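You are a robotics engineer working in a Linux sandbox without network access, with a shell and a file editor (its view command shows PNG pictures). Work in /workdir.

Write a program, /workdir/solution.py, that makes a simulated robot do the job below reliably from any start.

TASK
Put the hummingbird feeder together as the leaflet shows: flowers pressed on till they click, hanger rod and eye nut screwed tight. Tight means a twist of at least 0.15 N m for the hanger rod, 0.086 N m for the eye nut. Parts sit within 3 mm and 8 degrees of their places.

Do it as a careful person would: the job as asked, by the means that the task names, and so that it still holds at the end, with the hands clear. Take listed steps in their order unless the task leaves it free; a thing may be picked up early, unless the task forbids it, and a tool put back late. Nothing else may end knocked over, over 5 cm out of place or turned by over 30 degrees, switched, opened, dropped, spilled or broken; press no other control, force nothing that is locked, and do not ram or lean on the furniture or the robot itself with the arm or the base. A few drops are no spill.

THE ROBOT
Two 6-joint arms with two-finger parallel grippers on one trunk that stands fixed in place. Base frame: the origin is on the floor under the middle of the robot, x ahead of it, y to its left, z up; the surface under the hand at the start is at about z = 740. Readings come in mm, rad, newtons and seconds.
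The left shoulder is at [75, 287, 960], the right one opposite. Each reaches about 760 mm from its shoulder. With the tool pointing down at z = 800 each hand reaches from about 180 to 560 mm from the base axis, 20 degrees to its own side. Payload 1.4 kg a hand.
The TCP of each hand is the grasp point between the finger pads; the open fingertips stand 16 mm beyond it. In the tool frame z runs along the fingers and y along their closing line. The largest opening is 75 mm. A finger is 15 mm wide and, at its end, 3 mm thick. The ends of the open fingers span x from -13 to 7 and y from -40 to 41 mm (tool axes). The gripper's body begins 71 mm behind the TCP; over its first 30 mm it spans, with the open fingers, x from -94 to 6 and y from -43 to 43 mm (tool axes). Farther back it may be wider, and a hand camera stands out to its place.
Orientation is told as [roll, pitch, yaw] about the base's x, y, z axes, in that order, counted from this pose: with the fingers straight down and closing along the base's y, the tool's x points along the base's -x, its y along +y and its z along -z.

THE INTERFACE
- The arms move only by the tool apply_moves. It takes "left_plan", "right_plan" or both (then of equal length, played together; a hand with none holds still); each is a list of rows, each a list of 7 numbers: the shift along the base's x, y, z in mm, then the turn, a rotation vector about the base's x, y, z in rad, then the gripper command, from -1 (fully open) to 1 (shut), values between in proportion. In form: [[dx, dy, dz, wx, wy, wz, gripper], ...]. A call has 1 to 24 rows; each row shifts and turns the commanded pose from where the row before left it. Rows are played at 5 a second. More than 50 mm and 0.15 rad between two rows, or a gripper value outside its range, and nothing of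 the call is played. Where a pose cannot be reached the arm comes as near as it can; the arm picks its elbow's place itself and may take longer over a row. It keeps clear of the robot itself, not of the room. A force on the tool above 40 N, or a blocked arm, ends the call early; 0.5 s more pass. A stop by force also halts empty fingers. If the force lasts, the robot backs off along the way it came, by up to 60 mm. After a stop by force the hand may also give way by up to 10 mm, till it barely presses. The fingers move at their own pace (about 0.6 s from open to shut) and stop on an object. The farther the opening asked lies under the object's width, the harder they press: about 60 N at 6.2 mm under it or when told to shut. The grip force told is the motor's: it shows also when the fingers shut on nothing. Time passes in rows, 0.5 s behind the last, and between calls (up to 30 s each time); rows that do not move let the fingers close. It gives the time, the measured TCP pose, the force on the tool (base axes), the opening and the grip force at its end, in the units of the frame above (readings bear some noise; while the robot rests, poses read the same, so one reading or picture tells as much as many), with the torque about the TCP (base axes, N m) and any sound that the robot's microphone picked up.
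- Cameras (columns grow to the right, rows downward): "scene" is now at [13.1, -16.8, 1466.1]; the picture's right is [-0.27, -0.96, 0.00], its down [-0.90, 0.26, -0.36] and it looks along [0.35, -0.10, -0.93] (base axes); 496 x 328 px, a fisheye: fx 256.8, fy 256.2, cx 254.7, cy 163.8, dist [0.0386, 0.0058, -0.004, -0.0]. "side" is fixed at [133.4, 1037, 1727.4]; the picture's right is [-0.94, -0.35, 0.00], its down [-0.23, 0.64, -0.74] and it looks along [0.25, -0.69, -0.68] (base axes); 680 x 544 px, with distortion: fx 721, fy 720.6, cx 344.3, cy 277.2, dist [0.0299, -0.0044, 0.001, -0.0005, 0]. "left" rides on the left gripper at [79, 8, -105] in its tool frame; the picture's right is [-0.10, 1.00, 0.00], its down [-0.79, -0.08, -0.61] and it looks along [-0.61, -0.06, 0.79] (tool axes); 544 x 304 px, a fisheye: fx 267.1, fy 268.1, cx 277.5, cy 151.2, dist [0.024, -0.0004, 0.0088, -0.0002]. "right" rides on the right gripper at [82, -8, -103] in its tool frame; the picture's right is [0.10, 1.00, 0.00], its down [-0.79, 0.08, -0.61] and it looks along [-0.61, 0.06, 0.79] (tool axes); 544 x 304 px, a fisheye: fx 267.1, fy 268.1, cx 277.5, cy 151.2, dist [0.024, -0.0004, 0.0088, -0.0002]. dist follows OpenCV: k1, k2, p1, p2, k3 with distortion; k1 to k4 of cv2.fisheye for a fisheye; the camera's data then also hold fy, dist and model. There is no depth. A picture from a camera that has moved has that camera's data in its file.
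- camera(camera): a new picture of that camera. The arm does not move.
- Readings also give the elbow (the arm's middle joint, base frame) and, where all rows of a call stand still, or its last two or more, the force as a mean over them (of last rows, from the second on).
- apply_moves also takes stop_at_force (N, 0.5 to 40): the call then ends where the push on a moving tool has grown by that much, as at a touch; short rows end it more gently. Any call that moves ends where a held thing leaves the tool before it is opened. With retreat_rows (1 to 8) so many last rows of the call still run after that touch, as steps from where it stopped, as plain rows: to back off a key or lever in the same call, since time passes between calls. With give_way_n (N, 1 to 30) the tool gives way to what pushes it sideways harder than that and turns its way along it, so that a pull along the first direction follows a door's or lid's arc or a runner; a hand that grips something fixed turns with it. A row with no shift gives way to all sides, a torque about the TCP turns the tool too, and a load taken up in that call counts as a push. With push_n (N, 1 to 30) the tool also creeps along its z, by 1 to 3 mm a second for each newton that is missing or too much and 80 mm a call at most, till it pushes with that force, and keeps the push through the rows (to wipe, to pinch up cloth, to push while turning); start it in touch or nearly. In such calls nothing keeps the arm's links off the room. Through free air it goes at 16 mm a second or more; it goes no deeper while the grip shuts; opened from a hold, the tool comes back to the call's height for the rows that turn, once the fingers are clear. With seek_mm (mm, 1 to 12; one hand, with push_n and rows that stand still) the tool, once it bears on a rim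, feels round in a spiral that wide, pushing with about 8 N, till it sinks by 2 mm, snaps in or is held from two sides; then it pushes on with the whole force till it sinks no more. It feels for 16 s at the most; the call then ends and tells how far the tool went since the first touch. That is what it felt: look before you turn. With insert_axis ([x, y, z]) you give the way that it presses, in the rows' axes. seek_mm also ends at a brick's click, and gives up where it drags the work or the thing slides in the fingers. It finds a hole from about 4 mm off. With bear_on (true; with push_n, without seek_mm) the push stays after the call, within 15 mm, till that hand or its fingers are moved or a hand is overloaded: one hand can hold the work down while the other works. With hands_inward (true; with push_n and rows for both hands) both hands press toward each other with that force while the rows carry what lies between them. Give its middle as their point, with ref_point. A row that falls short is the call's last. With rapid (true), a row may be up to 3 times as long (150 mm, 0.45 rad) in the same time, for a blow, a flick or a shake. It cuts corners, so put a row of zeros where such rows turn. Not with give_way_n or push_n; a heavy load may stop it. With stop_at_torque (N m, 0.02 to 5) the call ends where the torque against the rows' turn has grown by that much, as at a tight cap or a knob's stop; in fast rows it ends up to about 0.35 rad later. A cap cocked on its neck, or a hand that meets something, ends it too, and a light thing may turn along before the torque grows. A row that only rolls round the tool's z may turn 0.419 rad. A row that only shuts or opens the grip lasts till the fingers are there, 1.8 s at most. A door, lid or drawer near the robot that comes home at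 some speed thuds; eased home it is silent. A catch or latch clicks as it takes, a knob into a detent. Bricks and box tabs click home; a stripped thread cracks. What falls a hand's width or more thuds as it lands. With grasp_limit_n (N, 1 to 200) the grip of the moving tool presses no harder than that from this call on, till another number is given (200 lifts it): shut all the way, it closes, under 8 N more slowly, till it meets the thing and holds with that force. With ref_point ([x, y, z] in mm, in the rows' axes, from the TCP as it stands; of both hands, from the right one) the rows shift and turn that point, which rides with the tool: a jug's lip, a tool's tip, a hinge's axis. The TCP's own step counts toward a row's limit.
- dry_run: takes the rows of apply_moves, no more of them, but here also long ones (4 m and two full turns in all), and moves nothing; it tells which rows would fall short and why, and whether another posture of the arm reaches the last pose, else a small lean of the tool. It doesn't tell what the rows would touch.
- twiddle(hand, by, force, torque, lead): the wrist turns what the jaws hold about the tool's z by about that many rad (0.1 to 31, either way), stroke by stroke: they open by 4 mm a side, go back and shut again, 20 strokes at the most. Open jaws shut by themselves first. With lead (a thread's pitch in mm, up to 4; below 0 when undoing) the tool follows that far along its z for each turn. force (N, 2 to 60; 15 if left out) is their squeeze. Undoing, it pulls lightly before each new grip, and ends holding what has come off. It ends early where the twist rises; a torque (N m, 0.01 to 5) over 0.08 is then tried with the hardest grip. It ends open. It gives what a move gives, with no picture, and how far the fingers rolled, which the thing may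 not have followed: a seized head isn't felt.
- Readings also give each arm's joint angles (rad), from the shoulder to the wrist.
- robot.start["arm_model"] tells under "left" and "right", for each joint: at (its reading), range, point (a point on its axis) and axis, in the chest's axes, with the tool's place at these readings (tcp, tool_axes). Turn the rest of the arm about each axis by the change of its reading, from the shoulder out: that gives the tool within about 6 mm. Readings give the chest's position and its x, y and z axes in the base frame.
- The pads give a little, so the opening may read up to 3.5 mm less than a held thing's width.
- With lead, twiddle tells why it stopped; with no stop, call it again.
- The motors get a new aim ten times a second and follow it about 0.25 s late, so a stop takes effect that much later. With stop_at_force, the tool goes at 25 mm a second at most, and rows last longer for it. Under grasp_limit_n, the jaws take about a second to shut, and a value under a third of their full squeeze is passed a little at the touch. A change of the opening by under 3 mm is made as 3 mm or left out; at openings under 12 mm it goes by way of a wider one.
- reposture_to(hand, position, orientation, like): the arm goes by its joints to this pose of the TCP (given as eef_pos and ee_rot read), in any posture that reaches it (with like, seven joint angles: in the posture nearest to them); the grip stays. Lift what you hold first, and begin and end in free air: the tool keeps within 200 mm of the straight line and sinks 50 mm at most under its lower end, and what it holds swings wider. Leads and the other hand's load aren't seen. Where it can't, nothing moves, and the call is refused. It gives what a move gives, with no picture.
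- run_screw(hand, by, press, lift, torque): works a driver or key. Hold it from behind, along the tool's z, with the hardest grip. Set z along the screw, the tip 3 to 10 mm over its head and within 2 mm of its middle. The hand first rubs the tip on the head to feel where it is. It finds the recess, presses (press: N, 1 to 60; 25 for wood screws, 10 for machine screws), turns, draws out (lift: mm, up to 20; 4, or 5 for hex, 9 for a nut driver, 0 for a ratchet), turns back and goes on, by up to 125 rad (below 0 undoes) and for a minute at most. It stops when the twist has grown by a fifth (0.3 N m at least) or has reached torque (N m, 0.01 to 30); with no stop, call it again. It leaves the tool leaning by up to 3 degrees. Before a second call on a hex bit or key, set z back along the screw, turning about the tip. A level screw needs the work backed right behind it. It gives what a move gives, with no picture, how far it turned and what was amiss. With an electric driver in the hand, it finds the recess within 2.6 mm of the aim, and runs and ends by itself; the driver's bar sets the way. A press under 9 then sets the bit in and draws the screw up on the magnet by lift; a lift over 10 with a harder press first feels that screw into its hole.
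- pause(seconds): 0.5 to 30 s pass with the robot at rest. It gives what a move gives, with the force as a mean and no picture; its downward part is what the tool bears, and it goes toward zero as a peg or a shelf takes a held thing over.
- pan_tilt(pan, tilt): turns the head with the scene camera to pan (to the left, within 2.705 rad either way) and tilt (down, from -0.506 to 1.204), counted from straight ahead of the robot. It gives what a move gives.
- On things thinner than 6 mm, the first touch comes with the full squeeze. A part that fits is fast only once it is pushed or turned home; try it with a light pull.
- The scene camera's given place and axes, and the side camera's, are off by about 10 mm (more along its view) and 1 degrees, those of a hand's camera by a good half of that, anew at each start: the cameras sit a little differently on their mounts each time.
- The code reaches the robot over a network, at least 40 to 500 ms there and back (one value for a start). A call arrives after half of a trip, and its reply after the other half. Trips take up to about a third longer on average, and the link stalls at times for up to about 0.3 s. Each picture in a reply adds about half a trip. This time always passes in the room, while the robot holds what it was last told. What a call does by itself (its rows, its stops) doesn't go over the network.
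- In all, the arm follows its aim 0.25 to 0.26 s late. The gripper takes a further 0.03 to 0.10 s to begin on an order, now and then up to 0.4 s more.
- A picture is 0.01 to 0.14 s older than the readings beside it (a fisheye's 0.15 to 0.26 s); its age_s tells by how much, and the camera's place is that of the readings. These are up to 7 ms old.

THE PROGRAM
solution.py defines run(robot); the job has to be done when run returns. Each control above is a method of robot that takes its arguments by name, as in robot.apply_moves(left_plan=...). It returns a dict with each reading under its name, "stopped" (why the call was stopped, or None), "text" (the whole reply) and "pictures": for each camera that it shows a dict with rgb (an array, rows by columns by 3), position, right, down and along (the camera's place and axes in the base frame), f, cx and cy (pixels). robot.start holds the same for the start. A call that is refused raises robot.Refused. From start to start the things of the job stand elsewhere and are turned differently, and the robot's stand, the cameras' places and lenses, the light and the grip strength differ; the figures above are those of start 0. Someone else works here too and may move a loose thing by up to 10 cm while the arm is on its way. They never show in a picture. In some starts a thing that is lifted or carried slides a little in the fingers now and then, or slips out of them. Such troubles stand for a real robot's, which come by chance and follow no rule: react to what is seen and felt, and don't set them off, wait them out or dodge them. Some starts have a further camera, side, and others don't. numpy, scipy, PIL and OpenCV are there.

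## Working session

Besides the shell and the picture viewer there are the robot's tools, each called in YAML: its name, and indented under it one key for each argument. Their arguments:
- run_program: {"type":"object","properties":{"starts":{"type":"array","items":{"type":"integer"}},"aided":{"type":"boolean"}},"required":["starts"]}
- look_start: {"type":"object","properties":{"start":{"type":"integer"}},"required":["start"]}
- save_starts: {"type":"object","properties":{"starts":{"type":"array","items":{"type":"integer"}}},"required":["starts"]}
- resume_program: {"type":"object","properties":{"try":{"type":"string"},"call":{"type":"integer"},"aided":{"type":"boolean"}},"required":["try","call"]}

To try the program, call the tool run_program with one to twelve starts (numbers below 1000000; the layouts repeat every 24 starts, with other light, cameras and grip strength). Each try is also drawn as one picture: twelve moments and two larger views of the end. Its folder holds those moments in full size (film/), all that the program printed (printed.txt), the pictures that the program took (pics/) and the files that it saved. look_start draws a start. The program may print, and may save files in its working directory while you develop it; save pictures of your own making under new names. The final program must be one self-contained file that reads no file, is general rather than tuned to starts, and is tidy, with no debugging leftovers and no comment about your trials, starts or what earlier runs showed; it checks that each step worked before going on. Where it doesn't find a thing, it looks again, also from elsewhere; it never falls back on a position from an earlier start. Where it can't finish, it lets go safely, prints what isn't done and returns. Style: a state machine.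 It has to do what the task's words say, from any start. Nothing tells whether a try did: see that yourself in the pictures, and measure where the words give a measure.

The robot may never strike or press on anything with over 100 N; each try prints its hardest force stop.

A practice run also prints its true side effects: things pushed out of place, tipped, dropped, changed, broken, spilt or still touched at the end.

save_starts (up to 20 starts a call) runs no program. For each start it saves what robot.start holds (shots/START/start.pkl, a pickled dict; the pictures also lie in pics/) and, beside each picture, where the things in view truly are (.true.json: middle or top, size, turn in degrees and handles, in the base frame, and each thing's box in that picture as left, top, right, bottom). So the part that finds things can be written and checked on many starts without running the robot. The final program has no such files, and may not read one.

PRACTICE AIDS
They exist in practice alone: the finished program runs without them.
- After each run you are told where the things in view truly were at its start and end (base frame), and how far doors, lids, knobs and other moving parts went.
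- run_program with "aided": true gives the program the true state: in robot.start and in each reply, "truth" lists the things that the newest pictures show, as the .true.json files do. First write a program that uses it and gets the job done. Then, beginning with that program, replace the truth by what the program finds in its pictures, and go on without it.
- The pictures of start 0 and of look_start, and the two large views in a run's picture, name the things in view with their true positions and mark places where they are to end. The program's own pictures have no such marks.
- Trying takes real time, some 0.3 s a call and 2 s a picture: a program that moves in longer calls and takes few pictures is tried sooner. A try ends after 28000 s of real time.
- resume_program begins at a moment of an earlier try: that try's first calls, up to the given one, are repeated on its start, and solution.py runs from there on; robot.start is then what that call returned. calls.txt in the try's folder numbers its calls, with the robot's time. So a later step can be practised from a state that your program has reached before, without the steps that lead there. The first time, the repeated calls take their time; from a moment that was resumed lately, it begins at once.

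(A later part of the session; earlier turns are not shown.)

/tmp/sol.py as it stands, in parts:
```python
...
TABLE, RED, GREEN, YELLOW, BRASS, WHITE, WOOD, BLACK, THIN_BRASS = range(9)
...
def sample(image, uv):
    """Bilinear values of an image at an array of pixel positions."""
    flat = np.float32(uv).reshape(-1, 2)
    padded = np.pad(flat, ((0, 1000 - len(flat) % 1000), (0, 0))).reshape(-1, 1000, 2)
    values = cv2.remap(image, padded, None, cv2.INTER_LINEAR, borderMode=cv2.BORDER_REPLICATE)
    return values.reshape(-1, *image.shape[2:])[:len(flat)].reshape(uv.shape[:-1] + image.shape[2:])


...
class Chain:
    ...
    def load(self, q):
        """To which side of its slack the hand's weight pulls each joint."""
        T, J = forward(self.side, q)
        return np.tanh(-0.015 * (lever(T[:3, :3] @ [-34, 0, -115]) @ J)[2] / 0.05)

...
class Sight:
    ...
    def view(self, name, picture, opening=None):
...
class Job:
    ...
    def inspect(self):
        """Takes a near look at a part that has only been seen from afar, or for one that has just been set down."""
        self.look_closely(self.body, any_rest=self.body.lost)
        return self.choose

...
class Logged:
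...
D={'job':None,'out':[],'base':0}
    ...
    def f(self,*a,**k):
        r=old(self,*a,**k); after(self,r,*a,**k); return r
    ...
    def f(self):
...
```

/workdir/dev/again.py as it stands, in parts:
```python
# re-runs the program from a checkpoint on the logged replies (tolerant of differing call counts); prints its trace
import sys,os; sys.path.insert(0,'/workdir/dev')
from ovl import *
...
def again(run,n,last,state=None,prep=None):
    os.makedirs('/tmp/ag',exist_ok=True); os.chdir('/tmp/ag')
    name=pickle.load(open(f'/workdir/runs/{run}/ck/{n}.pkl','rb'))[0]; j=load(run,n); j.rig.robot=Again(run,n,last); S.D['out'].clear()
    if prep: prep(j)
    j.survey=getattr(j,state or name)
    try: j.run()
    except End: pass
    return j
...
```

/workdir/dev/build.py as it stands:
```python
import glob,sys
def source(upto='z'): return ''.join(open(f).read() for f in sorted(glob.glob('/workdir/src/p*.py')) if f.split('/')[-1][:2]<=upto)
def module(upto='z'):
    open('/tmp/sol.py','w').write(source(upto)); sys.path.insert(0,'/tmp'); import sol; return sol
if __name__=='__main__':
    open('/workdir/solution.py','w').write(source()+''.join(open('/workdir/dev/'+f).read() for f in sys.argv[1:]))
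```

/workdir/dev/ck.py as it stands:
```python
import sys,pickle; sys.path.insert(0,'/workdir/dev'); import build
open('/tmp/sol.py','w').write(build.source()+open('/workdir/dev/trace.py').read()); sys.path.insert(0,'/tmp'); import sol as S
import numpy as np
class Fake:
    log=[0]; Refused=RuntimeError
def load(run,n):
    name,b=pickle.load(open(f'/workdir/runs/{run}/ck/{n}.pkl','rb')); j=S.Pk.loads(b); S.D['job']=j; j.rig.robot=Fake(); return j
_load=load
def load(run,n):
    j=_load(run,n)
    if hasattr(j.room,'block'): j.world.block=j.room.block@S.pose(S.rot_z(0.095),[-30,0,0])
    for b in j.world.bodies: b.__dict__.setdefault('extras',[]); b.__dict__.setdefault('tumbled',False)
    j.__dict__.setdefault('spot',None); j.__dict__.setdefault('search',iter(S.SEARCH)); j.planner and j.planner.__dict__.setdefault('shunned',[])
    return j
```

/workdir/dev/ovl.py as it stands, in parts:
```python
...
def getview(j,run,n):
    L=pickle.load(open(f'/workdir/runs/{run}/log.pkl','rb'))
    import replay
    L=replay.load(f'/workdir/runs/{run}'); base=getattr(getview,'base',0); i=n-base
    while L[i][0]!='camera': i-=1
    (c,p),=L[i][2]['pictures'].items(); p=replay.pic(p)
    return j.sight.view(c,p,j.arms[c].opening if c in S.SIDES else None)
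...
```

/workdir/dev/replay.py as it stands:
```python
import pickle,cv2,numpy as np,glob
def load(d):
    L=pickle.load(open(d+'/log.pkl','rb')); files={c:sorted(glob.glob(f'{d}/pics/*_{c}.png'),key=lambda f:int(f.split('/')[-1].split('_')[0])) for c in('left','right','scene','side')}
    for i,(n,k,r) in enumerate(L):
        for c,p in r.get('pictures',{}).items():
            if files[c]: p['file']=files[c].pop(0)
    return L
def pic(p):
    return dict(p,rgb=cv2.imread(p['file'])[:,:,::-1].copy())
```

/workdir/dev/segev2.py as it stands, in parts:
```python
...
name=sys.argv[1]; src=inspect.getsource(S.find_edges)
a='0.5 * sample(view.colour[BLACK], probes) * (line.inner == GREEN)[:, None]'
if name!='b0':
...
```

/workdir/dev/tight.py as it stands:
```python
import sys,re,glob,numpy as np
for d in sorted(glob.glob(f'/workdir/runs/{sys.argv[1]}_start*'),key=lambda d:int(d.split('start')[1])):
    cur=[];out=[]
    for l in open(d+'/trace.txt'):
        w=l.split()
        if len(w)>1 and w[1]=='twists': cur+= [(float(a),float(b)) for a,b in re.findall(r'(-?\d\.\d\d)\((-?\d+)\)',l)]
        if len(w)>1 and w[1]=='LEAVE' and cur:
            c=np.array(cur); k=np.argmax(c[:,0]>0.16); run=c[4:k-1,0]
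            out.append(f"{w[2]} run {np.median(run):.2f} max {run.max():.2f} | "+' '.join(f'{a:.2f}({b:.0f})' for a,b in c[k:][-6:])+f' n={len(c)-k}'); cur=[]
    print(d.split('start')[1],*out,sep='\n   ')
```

View /tmp/m.png

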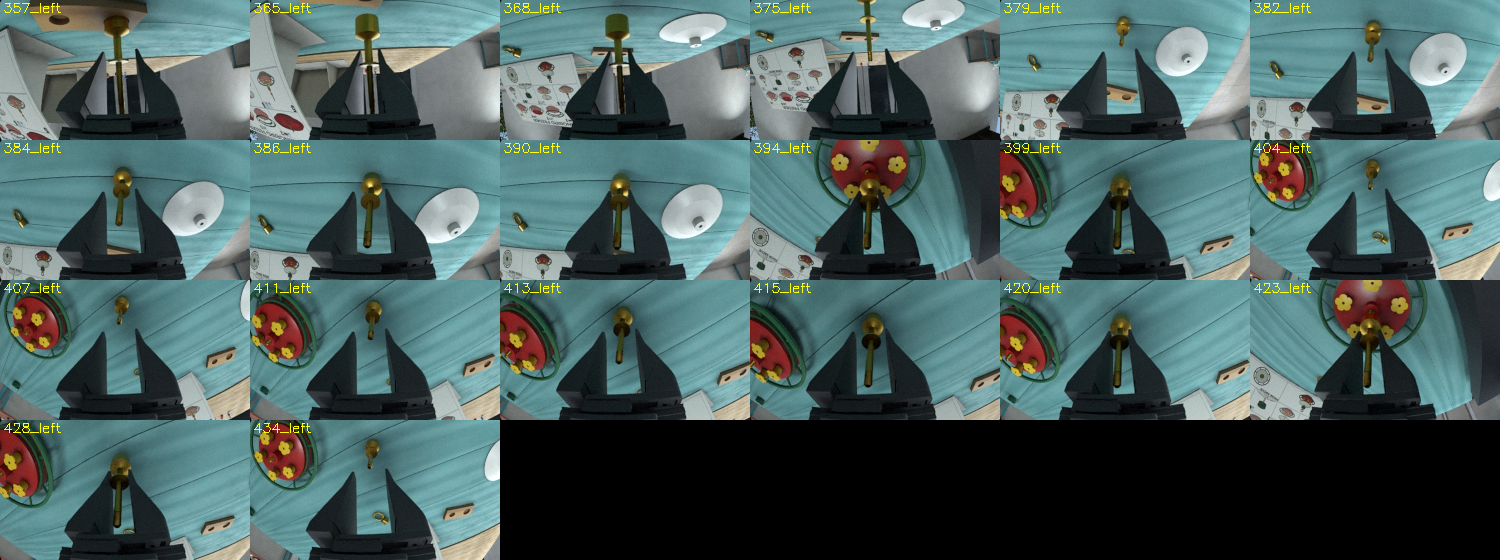

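```bash
cd /workdir && python dev/build.py trace.py
```

```text
(no output)
```

run_program:
  starts: [415,409,423,127,126,138,135,193,142,111,129,100]

```text
start 415: the program ran to its end; ended at 1658 s after 830 calls; force stops 0; side effects: none; picture: runs/045_start415/film.png
truly, at the start (base frame, mm): nectar dish middle [420.0, 45.0, 776.0], turned 111.0 degrees; perch ring middle [494.0, 277.0, 750.0], turned -80.0 degrees; feeder cover middle [512.0, -139.0, 752.0], turned -172.0 degrees; rain guard middle [554.0, 508.0, 757.0], turned 102.0 degrees; ant moat middle [344.0, -436.0, 752.0], turned -93.0 degrees; feeding flower middle [529.0, -270.0, 749.0], turned 133.0 degrees; feeding flower middle [271.0, -185.0, 749.0], turned -98.0 degrees; feeding flower middle [563.0, 18.0, 749.0], turned -139.0 degrees; feeding flower middle [346.0, -271.0, 749.0], turned -122.0 degrees; feeding flower middle [505.0, -331.0, 749.0], turned 145.0 degrees; hanger rod middle [702.0, 373.0, 797.0], turned -108.0 degrees; eye nut middle [584.0, 102.0, 748.0], turned -61.0 degrees
truly, at the end (base frame, mm): nectar dish middle [299.0, 1.0, 776.0], turned -51.0 degrees; perch ring middle [300.0, 1.0, 774.0], turned 92.0 degrees; feeder cover middle [299.0, 1.0, 788.0], turned 31.0 degrees; rain guard middle [299.0, 1.0, 853.0], turned 27.0 degrees; ant moat middle [299.0, 1.0, 881.0], turned -133.0 degrees; feeding flower middle [303.0, 45.0, 794.0], turned -9.0 degrees; feeding flower middle [270.0, -32.0, 794.0], turned -173.0 degrees; feeding flower middle [321.0, -37.0, 794.0], turned 104.0 degrees; feeding flower middle [342.0, 11.0, 794.0], turned 152.0 degrees; feeding flower middle [259.0, 19.0, 794.0], turned 42.0 degrees; hanger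 rod middle [299.0, 1.0, 852.0], turned -145.0 degrees; eye nut middle [299.0, 1.0, 918.0], turned -120.0 degrees
Trouble: the hanger rod is not to be seen where it should be.
Trouble: the hanger rod is not to be seen where it should be.
The feeder is put together.
real 2076s cpu 49s

start 409: the program ran to its end; ended at 1984 s after 846 calls; force stops 0; side effects: none; picture: runs/045_start409/film.png
truly, at the start (base frame, mm): nectar dish middle [487.0, 57.0, 776.0], turned -96.0 degrees; perch ring middle [435.0, 281.0, 750.0], turned -110.0 degrees; feeder cover middle [301.0, 2.0, 752.0], turned 68.0 degrees; rain guard middle [389.0, 542.0, 757.0], turned 70.0 degrees; ant moat middle [665.0, 32.0, 752.0], turned 4.0 degrees; feeding flower middle [686.0, -98.0, 749.0], turned -149.0 degrees; feeding flower middle [563.0, -468.0, 749.0], turned -2.0 degrees; feeding flower middle [406.0, -196.0, 749.0], turned 28.0 degrees; feeding flower middle [568.0, -247.0, 749.0], turned 92.0 degrees; feeding flower middle [482.0, -131.0, 749.0], turned -115.0 degrees; hanger rod middle [606.0, 478.0, 797.0], turned -87.0 degrees; eye nut middle [652.0, 269.0, 748.0], turned 70.0 degrees
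truly, at the end (base frame, mm): nectar dish middle [300.0, -4.0, 776.0], turned 120.0 degrees; perch ring middle [301.0, -4.0, 774.0], turned 100.0 degrees; feeder cover middle [300.0, -4.0, 788.0], turned -48.0 degrees; rain guard middle [300.0, -5.0, 853.0], turned 39.0 degrees; ant moat middle [300.0, -5.0, 881.0], turned -132.0 degrees; feeding flower middle [309.0, 39.0, 794.0], turned 178.0 degrees; feeding flower middle [262.0, 18.0, 794.0], turned -109.0 degrees; feeding flower middle [267.0, -33.0, 794.0], turned -38.0 degrees; feeding flower middle [344.0, 0.0, 794.0], turned 106.0 degrees; feeding flower middle [318.0, -44.0, 794.0], turned 84.0 degrees; hanger rod middle [300.0, -4.0, 852.0], turned -174.0 degrees; eye nut middle [300.0, -4.0, 918.0], turned -66.0 degrees
The feeder is put together.
real 2327s cpu 50s

start 423: the program ran to its end; ended at 1597 s after 788 calls; force stops 0; side effects: none; picture: runs/045_start423/film.png
truly, at the start (base frame, mm): nectar dish middle [428.0, -42.0, 776.0], turned -180.0 degrees; perch ring middle [509.0, 174.0, 750.0], turned -88.0 degrees; feeder cover middle [708.0, -436.0, 752.0], turned -13.0 degrees; rain guard middle [390.0, 384.0, 757.0], turned 175.0 degrees; ant moat middle [433.0, -171.0, 752.0], turned 40.0 degrees; feeding flower middle [453.0, -304.0, 749.0], turned -114.0 degrees; feeding flower middle [542.0, -113.0, 749.0], turned -9.0 degrees; feeding flower middle [355.0, -374.0, 749.0], turned 161.0 degrees; feeding flower middle [550.0, -9.0, 749.0], turned -157.0 degrees; feeding flower middle [549.0, -247.0, 749.0], turned -139.0 degrees; hanger rod middle [725.0, 281.0, 797.0], turned -83.0 degrees; eye nut middle [636.0, 389.0, 748.0], turned -60.0 degrees
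truly, at the end (base frame, mm): nectar dish middle [311.0, -6.0, 776.0], turned 124.0 degrees; perch ring middle [311.0, -6.0, 774.0], turned 141.0 degrees; feeder cover middle [310.0, -6.0, 788.0], turned -21.0 degrees; rain guard middle [311.0, -6.0, 853.0], turned -1.0 degrees; ant moat middle [311.0, -7.0, 881.0], turned 28.0 degrees; feeding flower middle [299.0, 37.0, 794.0], turned -106.0 degrees; feeding flower middle [347.0, 18.0, 794.0], turned 7.0 degrees; feeding flower middle [294.0, -47.0, 794.0], turned 153.0 degrees; feeding flower middle [344.0, -33.0, 794.0], turned -137.0 degrees; feeding flower middle [266.0, -3.0, 794.0], turned -139.0 degrees; hanger rod middle [311.0, -6.0, 852.0], turned -94.0 degrees; eye nut middle [311.0, -6.0, 918.0], turned -166.0 degrees
The feeder is put together.
real 1983s cpu 45s

start 127: the program ran to its end; ended at 1609 s after 742 calls; force stops 0; side effects: none; picture: runs/045_start127/film.png
truly, at the start (base frame, mm): nectar dish middle [420.0, 46.0, 776.0], turned 111.0 degrees; perch ring middle [493.0, 277.0, 750.0], turned -80.0 degrees; feeder cover middle [512.0, -139.0, 752.0], turned -172.0 degrees; rain guard middle [554.0, 508.0, 757.0], turned 102.0 degrees; ant moat middle [344.0, -436.0, 752.0], turned -93.0 degrees; feeding flower middle [529.0, -270.0, 749.0], turned 133.0 degrees; feeding flower middle [271.0, -184.0, 749.0], turned -98.0 degrees; feeding flower middle [563.0, 18.0, 749.0], turned -139.0 degrees; feeding flower middle [347.0, -271.0, 749.0], turned -122.0 degrees; feeding flower middle [505.0, -331.0, 749.0], turned 145.0 degrees; hanger rod middle [702.0, 374.0, 797.0], turned -108.0 degrees; eye nut middle [584.0, 102.0, 748.0], turned -61.0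 degrees
truly, at the end (base frame, mm): nectar dish middle [300.0, 6.0, 776.0], turned -34.0 degrees; perch ring middle [300.0, 6.0, 774.0], turned 116.0 degrees; feeder cover middle [299.0, 7.0, 788.0], turned 47.0 degrees; rain guard middle [299.0, 7.0, 853.0], turned 73.0 degrees; ant moat middle [299.0, 6.0, 881.0], turned -30.0 degrees; feeding flower middle [291.0, 50.0, 794.0], turned 87.0 degrees; feeding flower middle [280.0, -33.0, 794.0], turned -156.0 degrees; feeding flower middle [331.0, -23.0, 794.0], turned 120.0 degrees; feeding flower middle [338.0, 28.0, 794.0], turned 171.0 degrees; feeding flower middle [255.0, 12.0, 794.0], turned 48.0 degrees; hanger rod middle [300.0, 6.0, 852.0], turned 171.0 degrees; eye nut middle [300.0, 6.0, 918.0], turned -67.0 degrees
The feeder is put together.
real 2046s cpu 44s

start 126: the program ran to its end; ended at 1565 s after 779 calls; force stops 0; side effects: none; picture: runs/045_start126/film.png
truly, at the start (base frame, mm): nectar dish middle [596.0, 98.0, 776.0], turned -8.0 degrees; perch ring middle [572.0, 325.0, 750.0], turned -89.0 degrees; feeder cover middle [317.0, 62.0, 752.0], turned 129.0 degrees; rain guard middle [493.0, 532.0, 757.0], turned 169.0 degrees; ant moat middle [447.0, -185.0, 752.0], turned 158.0 degrees; feeding flower middle [563.0, -330.0, 749.0], turned -157.0 degrees; feeding flower middle [533.0, -101.0, 749.0], turned 151.0 degrees; feeding flower middle [468.0, -252.0, 749.0], turned -61.0 degrees; feeding flower middle [669.0, -134.0, 749.0], turned -77.0 degrees; feeding flower middle [366.0, -223.0, 749.0], turned -122.0 degrees; hanger rod middle [729.0, 409.0, 797.0], turned -96.0 degrees; eye nut middle [265.0, 221.0, 748.0], turned -16.0 degrees
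truly, at the end (base frame, mm): nectar dish middle [305.0, 3.0, 776.0], turned -130.0 degrees; perch ring middle [306.0, 3.0, 774.0], turned 77.0 degrees; feeder cover middle [305.0, 3.0, 788.0], turned 34.0 degrees; rain guard middle [305.0, 3.0, 853.0], turned -73.0 degrees; ant moat middle [305.0, 3.0, 881.0], turned 105.0 degrees; feeding flower middle [264.0, 18.0, 794.0], turned 33.0 degrees; feeding flower middle [330.0, -33.0, 794.0], turned 65.0 degrees; feeding flower middle [348.0, 15.0, 794.0], turned -130.0 degrees; feeding flower middle [307.0, 47.0, 794.0], turned -99.0 degrees; feeding flower middle [279.0, -32.0, 794.0], turned -177.0 degrees; hanger rod middle [305.0, 3.0, 852.0], turned -142.0 degrees; eye nut middle [305.0, 3.0, 918.0], turned 6.0 degrees
The feeder is put together.
real 1982s cpu 48s

start 138: the program ran to its end; ended at 1573 s after 821 calls; force stops 0; side effects: none; picture: runs/045_start138/film.png
truly, at the start (base frame, mm): nectar dish middle [503.0, 58.0, 776.0], turned -86.0 degrees; perch ring middle [414.0, 283.0, 750.0], turned 166.0 degrees; feeder cover middle [418.0, -119.0, 752.0], turned -73.0 degrees; rain guard middle [596.0, 529.0, 757.0], turned -97.0 degrees; ant moat middle [773.0, -252.0, 752.0], turned 119.0 degrees; feeding flower middle [699.0, -391.0, 749.0], turned 147.0 degrees; feeding flower middle [415.0, -284.0, 749.0], turned -19.0 degrees; feeding flower middle [588.0, -128.0, 749.0], turned -132.0 degrees; feeding flower middle [528.0, -280.0, 749.0], turned 175.0 degrees; feeding flower middle [559.0, -361.0, 749.0], turned 91.0 degrees; hanger rod middle [697.0, 402.0, 797.0], turned -92.0 degrees; eye nut middle [579.0, 246.0, 748.0], turned 45.0 degrees; feeder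 leaflet middle [739.0, 55.0, 873.0], turned -90.0 degrees
truly, at the end (base frame, mm): nectar dish middle [298.0, 52.0, 776.0], turned 178.0 degrees; perch ring middle [298.0, 53.0, 774.0], turned 57.0 degrees; feeder cover middle [297.0, 53.0, 788.0], turned -126.0 degrees; rain guard middle [297.0, 53.0, 853.0], turned 155.0 degrees; ant moat middle [297.0, 52.0, 881.0], turned 70.0 degrees; feeding flower middle [262.0, 27.0, 794.0], turned 109.0 degrees; feeding flower middle [341.0, 53.0, 794.0], turned -107.0 degrees; feeding flower middle [311.0, 11.0, 794.0], turned -136.0 degrees; feeding flower middle [311.0, 94.0, 794.0], turned 156.0 degrees; feeding flower middle [262.0, 78.0, 794.0], turned 162.0 degrees; hanger rod middle [298.0, 52.0, 852.0], turned -126.0 degrees; eye nut middle [298.0, 52.0, 918.0], turned -167.0 degrees
The feeder is put together.
real 1997s cpu 48s

start 135: the program ran to its end; ended at 1722 s after 794 calls; force stops 0; side effects: none; picture: runs/045_start135/film.png
truly, at the start (base frame, mm): nectar dish middle [428.0, -42.0, 776.0], turned -180.0 degrees; perch ring middle [509.0, 174.0, 750.0], turned -88.0 degrees; feeder cover middle [708.0, -436.0, 752.0], turned -13.0 degrees; rain guard middle [390.0, 384.0, 757.0], turned 175.0 degrees; ant moat middle [433.0, -172.0, 752.0], turned 40.0 degrees; feeding flower middle [453.0, -304.0, 749.0], turned -114.0 degrees; feeding flower middle [542.0, -113.0, 749.0], turned -9.0 degrees; feeding flower middle [355.0, -374.0, 749.0], turned 161.0 degrees; feeding flower middle [550.0, -9.0, 749.0], turned -157.0 degrees; feeding flower middle [549.0, -247.0, 749.0], turned -139.0 degrees; hanger rod middle [726.0, 281.0, 797.0], turned -83.0 degrees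; eye nut middle [636.0, 389.0, 748.0], turned -60.0 degrees
truly, at the end (base frame, mm): nectar dish middle [304.0, -13.0, 776.0], turned 145.0 degrees; perch ring middle [304.0, -13.0, 774.0], turned 162.0 degrees; feeder cover middle [304.0, -12.0, 788.0], turned 11.0 degrees; rain guard middle [303.0, -13.0, 853.0], turned 9.0 degrees; ant moat middle [304.0, -12.0, 881.0], turned 51.0 degrees; feeding flower middle [272.0, 18.0, 794.0], turned -74.0 degrees; feeding flower middle [322.0, 28.0, 794.0], turned 48.0 degrees; feeding flower middle [312.0, -55.0, 794.0], turned -174.0 degrees; feeding flower middle [347.0, -18.0, 794.0], turned -114.0 degrees; feeding flower middle [265.0, -33.0, 794.0], turned -147.0 degrees; hanger rod middle [304.0, -13.0, 852.0], turned -94.0 degrees; eye nut middle [304.0, -13.0, 918.0], turned -165.0 degrees
Trouble: the cover is not to be seen where it should be.
The feeder is put together.
real 2084s cpu 48s

start 193: the program ran to its end; ended at 1684 s after 829 calls; force stops 0; side effects: none; picture: runs/045_start193/film.png
truly, at the start (base frame, mm): nectar dish middle [487.0, 58.0, 776.0], turned -96.0 degrees; perch ring middle [435.0, 281.0, 750.0], turned -110.0 degrees; feeder cover middle [301.0, 2.0, 752.0], turned 68.0 degrees; rain guard middle [388.0, 542.0, 757.0], turned 70.0 degrees; ant moat middle [665.0, 32.0, 752.0], turned 4.0 degrees; feeding flower middle [686.0, -97.0, 749.0], turned -149.0 degrees; feeding flower middle [563.0, -468.0, 749.0], turned -2.0 degrees; feeding flower middle [406.0, -195.0, 749.0], turned 28.0 degrees; feeding flower middle [568.0, -247.0, 749.0], turned 92.0 degrees; feeding flower middle [482.0, -131.0, 749.0], turned -115.0 degrees; hanger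 rod middle [605.0, 478.0, 797.0], turned -87.0 degrees; eye nut middle [652.0, 269.0, 748.0], turned 70.0 degrees; drilled block middle [607.0, 448.0, 746.0], turned -87.0 degrees
truly, at the end (base frame, mm): nectar dish middle [303.0, -2.0, 776.0], turned 73.0 degrees; perch ring middle [303.0, -2.0, 774.0], turned 51.0 degrees; feeder cover middle [303.0, -2.0, 788.0], turned -100.0 degrees; rain guard middle [302.0, -2.0, 853.0], turned -137.0 degrees; ant moat middle [302.0, -2.0, 881.0], turned 30.0 degrees; feeding flower middle [342.0, 17.0, 794.0], turned 109.0 degrees; feeding flower middle [297.0, 42.0, 794.0], turned -159.0 degrees; feeding flower middle [259.0, 6.0, 794.0], turned -90.0 degrees; feeding flower middle [333.0, -34.0, 794.0], turned 57.0 degrees; feeding flower middle [282.0, -41.0, 794.0], turned 51.0 degrees; hanger rod middle [303.0, -2.0, 852.0], turned 139.0 degrees; eye nut middle [303.0, -2.0, 918.0], turned -64.0 degrees
The feeder is put together.
real 2117s cpu 49s

start 142: the program ran to its end; ended at 1612 s after 780 calls; force stops 0; side effects: none; picture: runs/045_start142/film.png
truly, at the start (base frame, mm): nectar dish middle [481.0, -128.0, 776.0], turned -176.0 degrees; perch ring middle [481.0, 185.0, 750.0], turned -82.0 degrees; feeder cover middle [502.0, -504.0, 752.0], turned -163.0 degrees; rain guard middle [561.0, 421.0, 757.0], turned -156.0 degrees; ant moat middle [419.0, -346.0, 752.0], turned -45.0 degrees; feeding flower middle [351.0, -158.0, 749.0], turned -23.0 degrees; feeding flower middle [559.0, -260.0, 749.0], turned 162.0 degrees; feeding flower middle [597.0, -113.0, 749.0], turned 37.0 degrees; feeding flower middle [247.0, -368.0, 749.0], turned 73.0 degrees; feeding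 flower middle [548.0, -324.0, 749.0], turned 105.0 degrees; hanger rod middle [680.0, 212.0, 797.0], turned -93.0 degrees; eye nut middle [457.0, 21.0, 748.0], turned 137.0 degrees; drilled block middle [678.0, 182.0, 746.0], turned -93.0 degrees
truly, at the end (base frame, mm): nectar dish middle [305.0, 85.0, 776.0], turned 167.0 degrees; perch ring middle [306.0, 86.0, 774.0], turned -151.0 degrees; feeder cover middle [304.0, 85.0, 788.0], turned -84.0 degrees; rain guard middle [305.0, 86.0, 853.0], turned 38.0 degrees; ant moat middle [304.0, 85.0, 881.0], turned 90.0 degrees; feeding flower middle [337.0, 115.0, 794.0], turned -97.0 degrees; feeding flower middle [260.0, 81.0, 794.0], turned -121.0 degrees; feeding flower middle [286.0, 126.0, 794.0], turned 36.0 degrees; feeding flower middle [295.0, 42.0, 794.0], turned 127.0 degrees; feeding flower middle [342.0, 63.0, 794.0], turned -148.0 degrees; hanger rod middle [305.0, 85.0, 852.0], turned -87.0 degrees; eye nut middle [305.0, 85.0, 918.0], turned -154.0 degrees
The feeder is put together.
real 2023s cpu 47s

start 111: the program ran to its end; ended at 1586 s after 784 calls; force stops 0; side effects: none; picture: runs/045_start111/film.png
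truly, at the start (base frame, mm): nectar dish middle [428.0, -42.0, 776.0], turned -180.0 degrees; perch ring middle [509.0, 174.0, 750.0], turned -88.0 degrees; feeder cover middle [708.0, -436.0, 752.0], turned -13.0 degrees; rain guard middle [390.0, 384.0, 757.0], turned 175.0 degrees; ant moat middle [433.0, -171.0, 752.0], turned 40.0 degrees; feeding flower middle [453.0, -304.0, 749.0], turned -114.0 degrees; feeding flower middle [542.0, -113.0, 749.0], turned -9.0 degrees; feeding flower middle [355.0, -374.0, 749.0], turned 161.0 degrees; feeding flower middle [550.0, -9.0, 749.0], turned -157.0 degrees; feeding flower middle [549.0, -247.0, 749.0], turned -139.0 degrees; hanger rod middle [725.0, 281.0, 797.0], turned -83.0 degrees; eye nut middle [636.0, 389.0, 748.0], turned -60.0 degrees
truly, at the end (base frame, mm): nectar dish middle [308.0, -6.0, 776.0], turned 121.0 degrees; perch ring middle [310.0, -6.0, 774.0], turned 139.0 degrees; feeder cover middle [308.0, -6.0, 788.0], turned -22.0 degrees; rain guard middle [308.0, -5.0, 853.0], turned -22.0 degrees; ant moat middle [309.0, -5.0, 881.0], turned 18.0 degrees; feeding flower middle [298.0, 37.0, 794.0], turned -108.0 degrees; feeding flower middle [345.0, 18.0, 794.0], turned 6.0 degrees; feeding flower middle [291.0, -46.0, 794.0], turned 152.0 degrees; feeding flower middle [341.0, -34.0, 794.0], turned -138.0 degrees; feeding flower middle [264.0, -2.0, 794.0], turned -130.0 degrees; hanger rod middle [308.0, -6.0, 852.0], turned -116.0 degrees; eye nut middle [308.0, -6.0, 918.0], turned 173.0 degrees
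The feeder is put together.
real 1992s cpu 47s

start 129: the program ran to its end; ended at 1948 s after 828 calls; force stops 0; side effects: none; picture: runs/045_start129/film.png
truly, at the start (base frame, mm): nectar dish middle [539.0, 43.0, 776.0], turned -92.0 degrees; perch ring middle [518.0, 237.0, 750.0], turned -89.0 degrees; feeder cover middle [495.0, -143.0, 752.0], turned -99.0 degrees; rain guard middle [431.0, 480.0, 757.0], turned -36.0 degrees; ant moat middle [338.0, -287.0, 752.0], turned -31.0 degrees; feeding flower middle [292.0, -187.0, 749.0], turned 75.0 degrees; feeding flower middle [336.0, 6.0, 749.0], turned -144.0 degrees; feeding flower middle [660.0, -73.0, 749.0], turned -110.0 degrees; feeding flower middle [655.0, -259.0, 749.0], turned -50.0 degrees; feeding flower middle [477.0, -315.0, 749.0], turned 160.0 degrees; hanger rod middle [698.0, 384.0, 797.0], turned -79.0 degrees; eye nut middle [750.0, 310.0, 748.0], turned 155.0 degrees; drilled block middle [703.0, 355.0, 746.0], turned -79.0 degrees
truly, at the end (base frame, mm): nectar dish middle [297.0, -3.0, 776.0], turned 102.0 degrees; perch ring middle [298.0, -4.0, 774.0], turned 113.0 degrees; feeder cover middle [297.0, -2.0, 788.0], turned 155.0 degrees; rain guard middle [297.0, -2.0, 853.0], turned 104.0 degrees; ant moat middle [297.0, -3.0, 881.0], turned -77.0 degrees; feeding flower middle [305.0, -46.0, 794.0], turned -117.0 degrees; feeding flower middle [341.0, -8.0, 794.0], turned 82.0 degrees; feeding flower middle [265.0, 28.0, 794.0], turned 93.0 degrees; feeding flower middle [258.0, -24.0, 794.0], turned -118.0 degrees; feeding flower middle [316.0, 37.0, 794.0], turned 116.0 degrees; hanger rod middle [297.0, -3.0, 852.0], turned -174.0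 degrees; eye nut middle [297.0, -3.0, 918.0], turned 124.0 degrees
The feeder is put together.
real 2320s cpu 51s

start 100: the program ran to its end; ended at 1396 s after 723 calls; force stops 0; side effects: none; picture: runs/045_start100/film.png
truly, at the start (base frame, mm): nectar dish middle [426.0, -44.0, 776.0], turned -91.0 degrees; perch ring middle [369.0, 199.0, 750.0], turned -176.0 degrees; feeder cover middle [500.0, -243.0, 752.0], turned -2.0 degrees; rain guard middle [345.0, 438.0, 757.0], turned -6.0 degrees; ant moat middle [392.0, -449.0, 752.0], turned -11.0 degrees; feeding flower middle [541.0, -107.0, 749.0], turned -51.0 degrees; feeding flower middle [345.0, -237.0, 749.0], turned 157.0 degrees; feeding flower middle [619.0, -37.0, 749.0], turned 176.0 degrees; feeding flower middle [629.0, -92.0, 749.0], turned -1.0 degrees; feeding flower middle [421.0, -354.0, 749.0], turned -5.0 degrees; hanger rod middle [568.0, 225.0, 797.0], turned -65.0 degrees; eye nut middle [603.0, 393.0, 748.0], turned -64.0 degrees; drilled block middle [580.0, 198.0, 746.0], turned -65.0 degrees
truly, at the end (base frame, mm): nectar dish middle [295.0, 8.0, 776.0], turned -150.0 degrees; perch ring middle [296.0, 9.0, 774.0], turned 75.0 degrees; feeder cover middle [295.0, 8.0, 788.0], turned -41.0 degrees; rain guard middle [295.0, 8.0, 853.0], turned -101.0 degrees; ant moat middle [295.0, 8.0, 881.0], turned -24.0 degrees; feeding flower middle [338.0, 18.0, 794.0], turned -33.0 degrees; feeding flower middle [318.0, -29.0, 794.0], turned 177.0 degrees; feeding flower middle [299.0, 52.0, 794.0], turned 138.0 degrees; feeding flower middle [255.0, 25.0, 794.0], turned -134.0 degrees; feeding flower middle [266.0, -25.0, 794.0], turned -37.0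 degrees; hanger rod middle [295.0, 8.0, 852.0], turned 176.0 degrees; eye nut middle [295.0, 8.0, 918.0], turned 15.0 degrees
Trouble: the eye nut is not to be seen where it should be.
The feeder is put together.
real 1820s cpu 46s
```

```bash
cd /workdir && python dev/build.py; grep -B3 TROUBLE runs/045_start*/trace.txt | cut -c15-230; python dev/tight.py 045 2>&1 | tail -14
```

```text
100/trace.txt- 517   look right 0.1s guar:0.98/63/0.8 rod:0.78/28/0.3 moat:0.69/118/0.6 +4   rel -0.55 -0.75 h 70.44 tilt -5 4
100/trace.txt- 517 PICK nut t=959 left rest 0 hold [ 0.  0. 33.] lean 0.90 cant 0.00 cost 3.1 
100/trace.txt- 523   look left 0.1s nut:0.44/170/4.2X +0 lost nut  
100/trace.txt: 523 TROUBLE Trouble('the eye nut is not to be seen where it should be')

135/trace.txt- 107   glide [ 7.9 -1.5 15.2]  [2.8, -0.3, -3.2]
135/trace.txt- 108   glide [ 4.9 -1.3  6.9]  [4.3, -0.8, -2.0]
135/trace.txt- 109   look right 0.1s cove:0.37/82/5.7X +0  inhand [13.6 -0.1 24.2] [-644.6    7.4 -764.5] 
135/trace.txt: 109 TROUBLE Trouble('the cover is not to be seen where it should be')

415/trace.txt- 347   look left 0.1s rod:0.56/137/1.9 +3  inhand [-0.1  0.6 49.3] [  16.8  -15.2 -999.7] 
415/trace.txt- 347 FIT rod t=607 
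415/trace.txt- 350   look left 0.1s rod:0.42/121/1.2X cove:0.82/36/2.3 +1  inhand [-0.1  0.6 49.3] [  16.9  -14.8 -999.7] rel 1.53 6.31 h 82.34 tilt 3 -16
415/trace.txt: 350 TROUBLE Trouble('the hanger rod is not to be seen where it should be')

415/trace.txt- 375   look left 0.1s rod:0.48/141/1.7 +1  inhand [-2.5 -0.6 53.4] [  43.4   11.4 -999. ] 
415/trace.txt- 375 FIT rod t=658 
415/trace.txt- 378   look left 0.2s rod:0.34/136/2.4X cove:0.89/35/1.7 +1  inhand [-2.5 -0.6 53.5] [  43.6   11.4 -999. ] rel -0.18 6.96 h 83.33 tilt 5 -14
415/trace.txt: 378 TROUBLE Trouble('the hanger rod is not to be seen where it should be')
   rod run 0.06 max 0.10 | 0.25(9) 0.18(16) 0.28(18) 0.31(18) n=4
   nut run 0.05 max 0.09 | 0.22(8) 0.22(11) n=2
193
   rod run 0.05 max 0.12 | 0.20(9) 0.20(18) 0.07(18) 0.22(17) 0.33(18) 0.30(18) n=6
   nut run 0.06 max 0.14 | 0.23(8) 0.25(9) n=2
409
   rod run 0.06 max 0.10 | 0.20(7) 0.28(20) 0.34(20) n=3
   nut run 0.06 max 0.10 | 0.22(9) 0.19(10) 0.27(12) n=3
415
   rod run 0.06 max 0.10 | 0.27(18) 0.17(17) 0.09(19) 0.26(19) 0.28(19) 0.33(18) n=7
   nut run 0.05 max 0.08 | 0.19(7) 0.23(10) 0.22(8) n=3
423
   rod run 0.05 max 0.08 | 0.18(8) 0.27(18) 0.34(19) 0.32(18) n=4
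   nut run 0.04 max 0.10 | 0.22(9) 0.24(11) n=2
```

```bash
cd /workdir && python dev/ovl.py /tmp/m.png 85 3 045_start415:350:8 045_start415:375:8 045_start415:378:8 045_start135:109:2 045_start100:523:11
```

```text
(no output)
```

View /tmp/m.png

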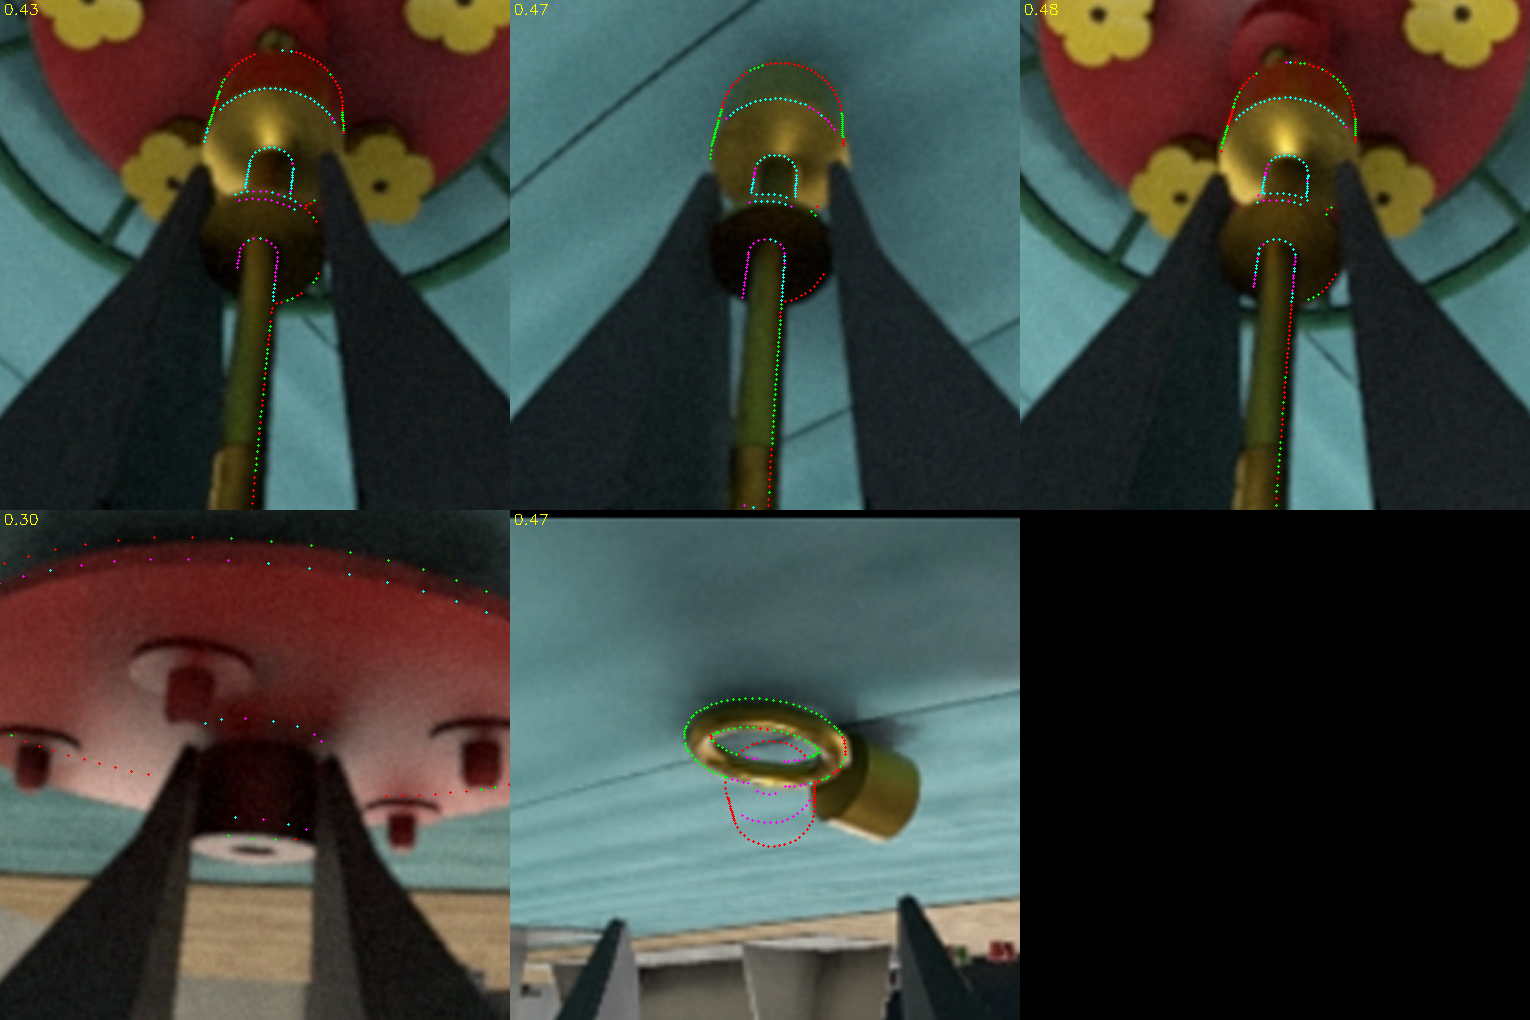

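```bash
cd /workdir && cat > dev/t_dark.py <<'E'
import sys,inspect; sys.path.insert(0,'/workdir/dev')
from again import *
src=inspect.getsource(S.find_edges)
a='0.5 * sample(view.colour[BLACK], probes) * (line.inner == GREEN)[:, None]'
for w in (0,0.3,0.5):
    exec(src.replace(a,f'sample(view.colour[BLACK], probes) * (0.5*(line.inner==GREEN)+{w}*(line.inner==BRASS))[:, None]'),S.__dict__)
    for run,n,last in (('045_start415',333,350),('045_start415',360,378)):
        cks=sorted(int(f[:-4]) for f in os.listdir(f'/workdir/runs/{run}/ck')); n=max(c for c in cks if c<=n)
        again(run,n,last)
        import re
        print(w,n,[m for l in S.D['out'] for m in re.findall(r'rod:([\d./X]+)',l)])
E
grep -E "^ *3[0-9][0-9] [A-Z]" runs/045_start415/trace.txt | cut -c1-100; python dev/t_dark.py
```

```text
 300 PICK rod t=531 left rest 0 hold [ 0.   0.  50.7] lean 0.80 cant 0.00 cost 1.9 
 320 SET_DOWN rod t=561 
 331 PICK rod t=582 left rest None hold [ 0.   0.  50.7] lean 0.00 cant 0.00 cost 0.0 
 347 FIT rod t=607 
 350 TROUBLE Trouble('the hanger rod is not to be seen where it should be')
 350 RECOVER rod t=616 
 352 SET_DOWN rod t=620 
 361 PICK rod t=639 left rest None hold [ 0.   0.  50.7] lean 0.00 cant 0.00 cost 0.0 
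 375 FIT rod t=658 
 378 TROUBLE Trouble('the hanger rod is not to be seen where it should be')
 378 RECOVER rod t=667 
 380 SET_DOWN rod t=671 
 388 PICK rod t=689 left rest None hold [ 0.   0.  50.7] lean 0.00 cant 0.00 cost 0.2 
Trouble: the hanger rod is not to be seen where it should be.
0 331 ['0.61/134/1.7', '0.54/175/2.6', '0.53/221/1.8', '0.79/256/2.6', '0.56/137/1.9', '0.42/121/1.2X']
Trouble: the hanger rod is not to be seen where it should be.
0 352 ['0.58/138/1.5', '0.55/138/0.9', '0.56/135/0.7', '0.52/176/0.9', '0.59/226/2.6', '0.62/266/1.3', '0.48/141/1.7', '0.34/136/2.4X']
0.3 331 ['0.61/134/1.7', '0.54/175/2.6', '0.57/221/2.0', '0.80/256/2.3', '0.56/137/1.9', '0.43/123/1.0']
0.3 352 ['0.59/136/1.4', '0.55/139/0.9', '0.56/135/0.5', '0.60/175/1.6', '0.68/223/1.9', '0.68/260/1.2', '0.68/139/0.6', '0.64/129/0.6']
Trouble: the hand's goal is no longer under it.
0.5 331 ['0.61/134/1.7', '0.54/175/2.6', '0.50/223/1.5', '0.79/255/0.3', '0.38/147/4.3']
0.5 352 ['0.58/135/1.3', '0.55/138/0.9', '0.58/135/1.1', '0.51/175/2.2', '0.42/227/1.4', '0.69/264/0.6', '0.67/142/0.5', '0.66/130/0.5']
```

```bash
cd /workdir && cat > dev/t_cls.py <<'E'
import sys; sys.path.insert(0,'/workdir/dev')
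from ovl import *
pal=np.float32([[150,200,200],[220,0,0],[0,140,0],[0,0,0],[255,200,0],[255,255,255],[160,100,60],[0,0,0],[0,0,255]])
ims=[]
j=load('045_start415',331)
for n in (334,337,339,347,350):
    v=getview(j,'045_start415',n); c=np.tensordot(v.colour,pal,(0,0)).clip(0,255)
    ims.append(np.vstack([cv2.resize(np.uint8(x[50:250,215:315,::-1]),None,fx=2.6,fy=2.6,interpolation=cv2.INTER_NEAREST) for x in (v.rgb,c)]))
cv2.imwrite('/tmp/m.png',np.hstack(ims))
E
grep -E "^ *3[345][0-9] +look" runs/045_start415/trace.txt | cut -c1-80; python dev/t_cls.py
```

```text
 331   look left 0.0s rod:0.81/129/1.3 +3   
 335   look left 0.0s rod:0.61/134/1.7 +3   
 338   look left 0.1s rod:0.54/175/2.6 +3   
 340   look left 0.0s rod:0.53/221/1.8 +3   
 342   look left 0.1s rod:0.79/256/2.6 +3   
 347   look left 0.1s rod:0.56/137/1.9 +3  inhand [-0.1  0.6 49.3] [  16.8  -15.
 350   look left 0.1s rod:0.42/121/1.2X cove:0.82/36/2.3 +1  inhand [-0.1  0.6 4
 355   look left 0.0s rod:0.58/138/1.5 +1  inhand [ 0.   0.4 49.2] [  15.9  -14.
```

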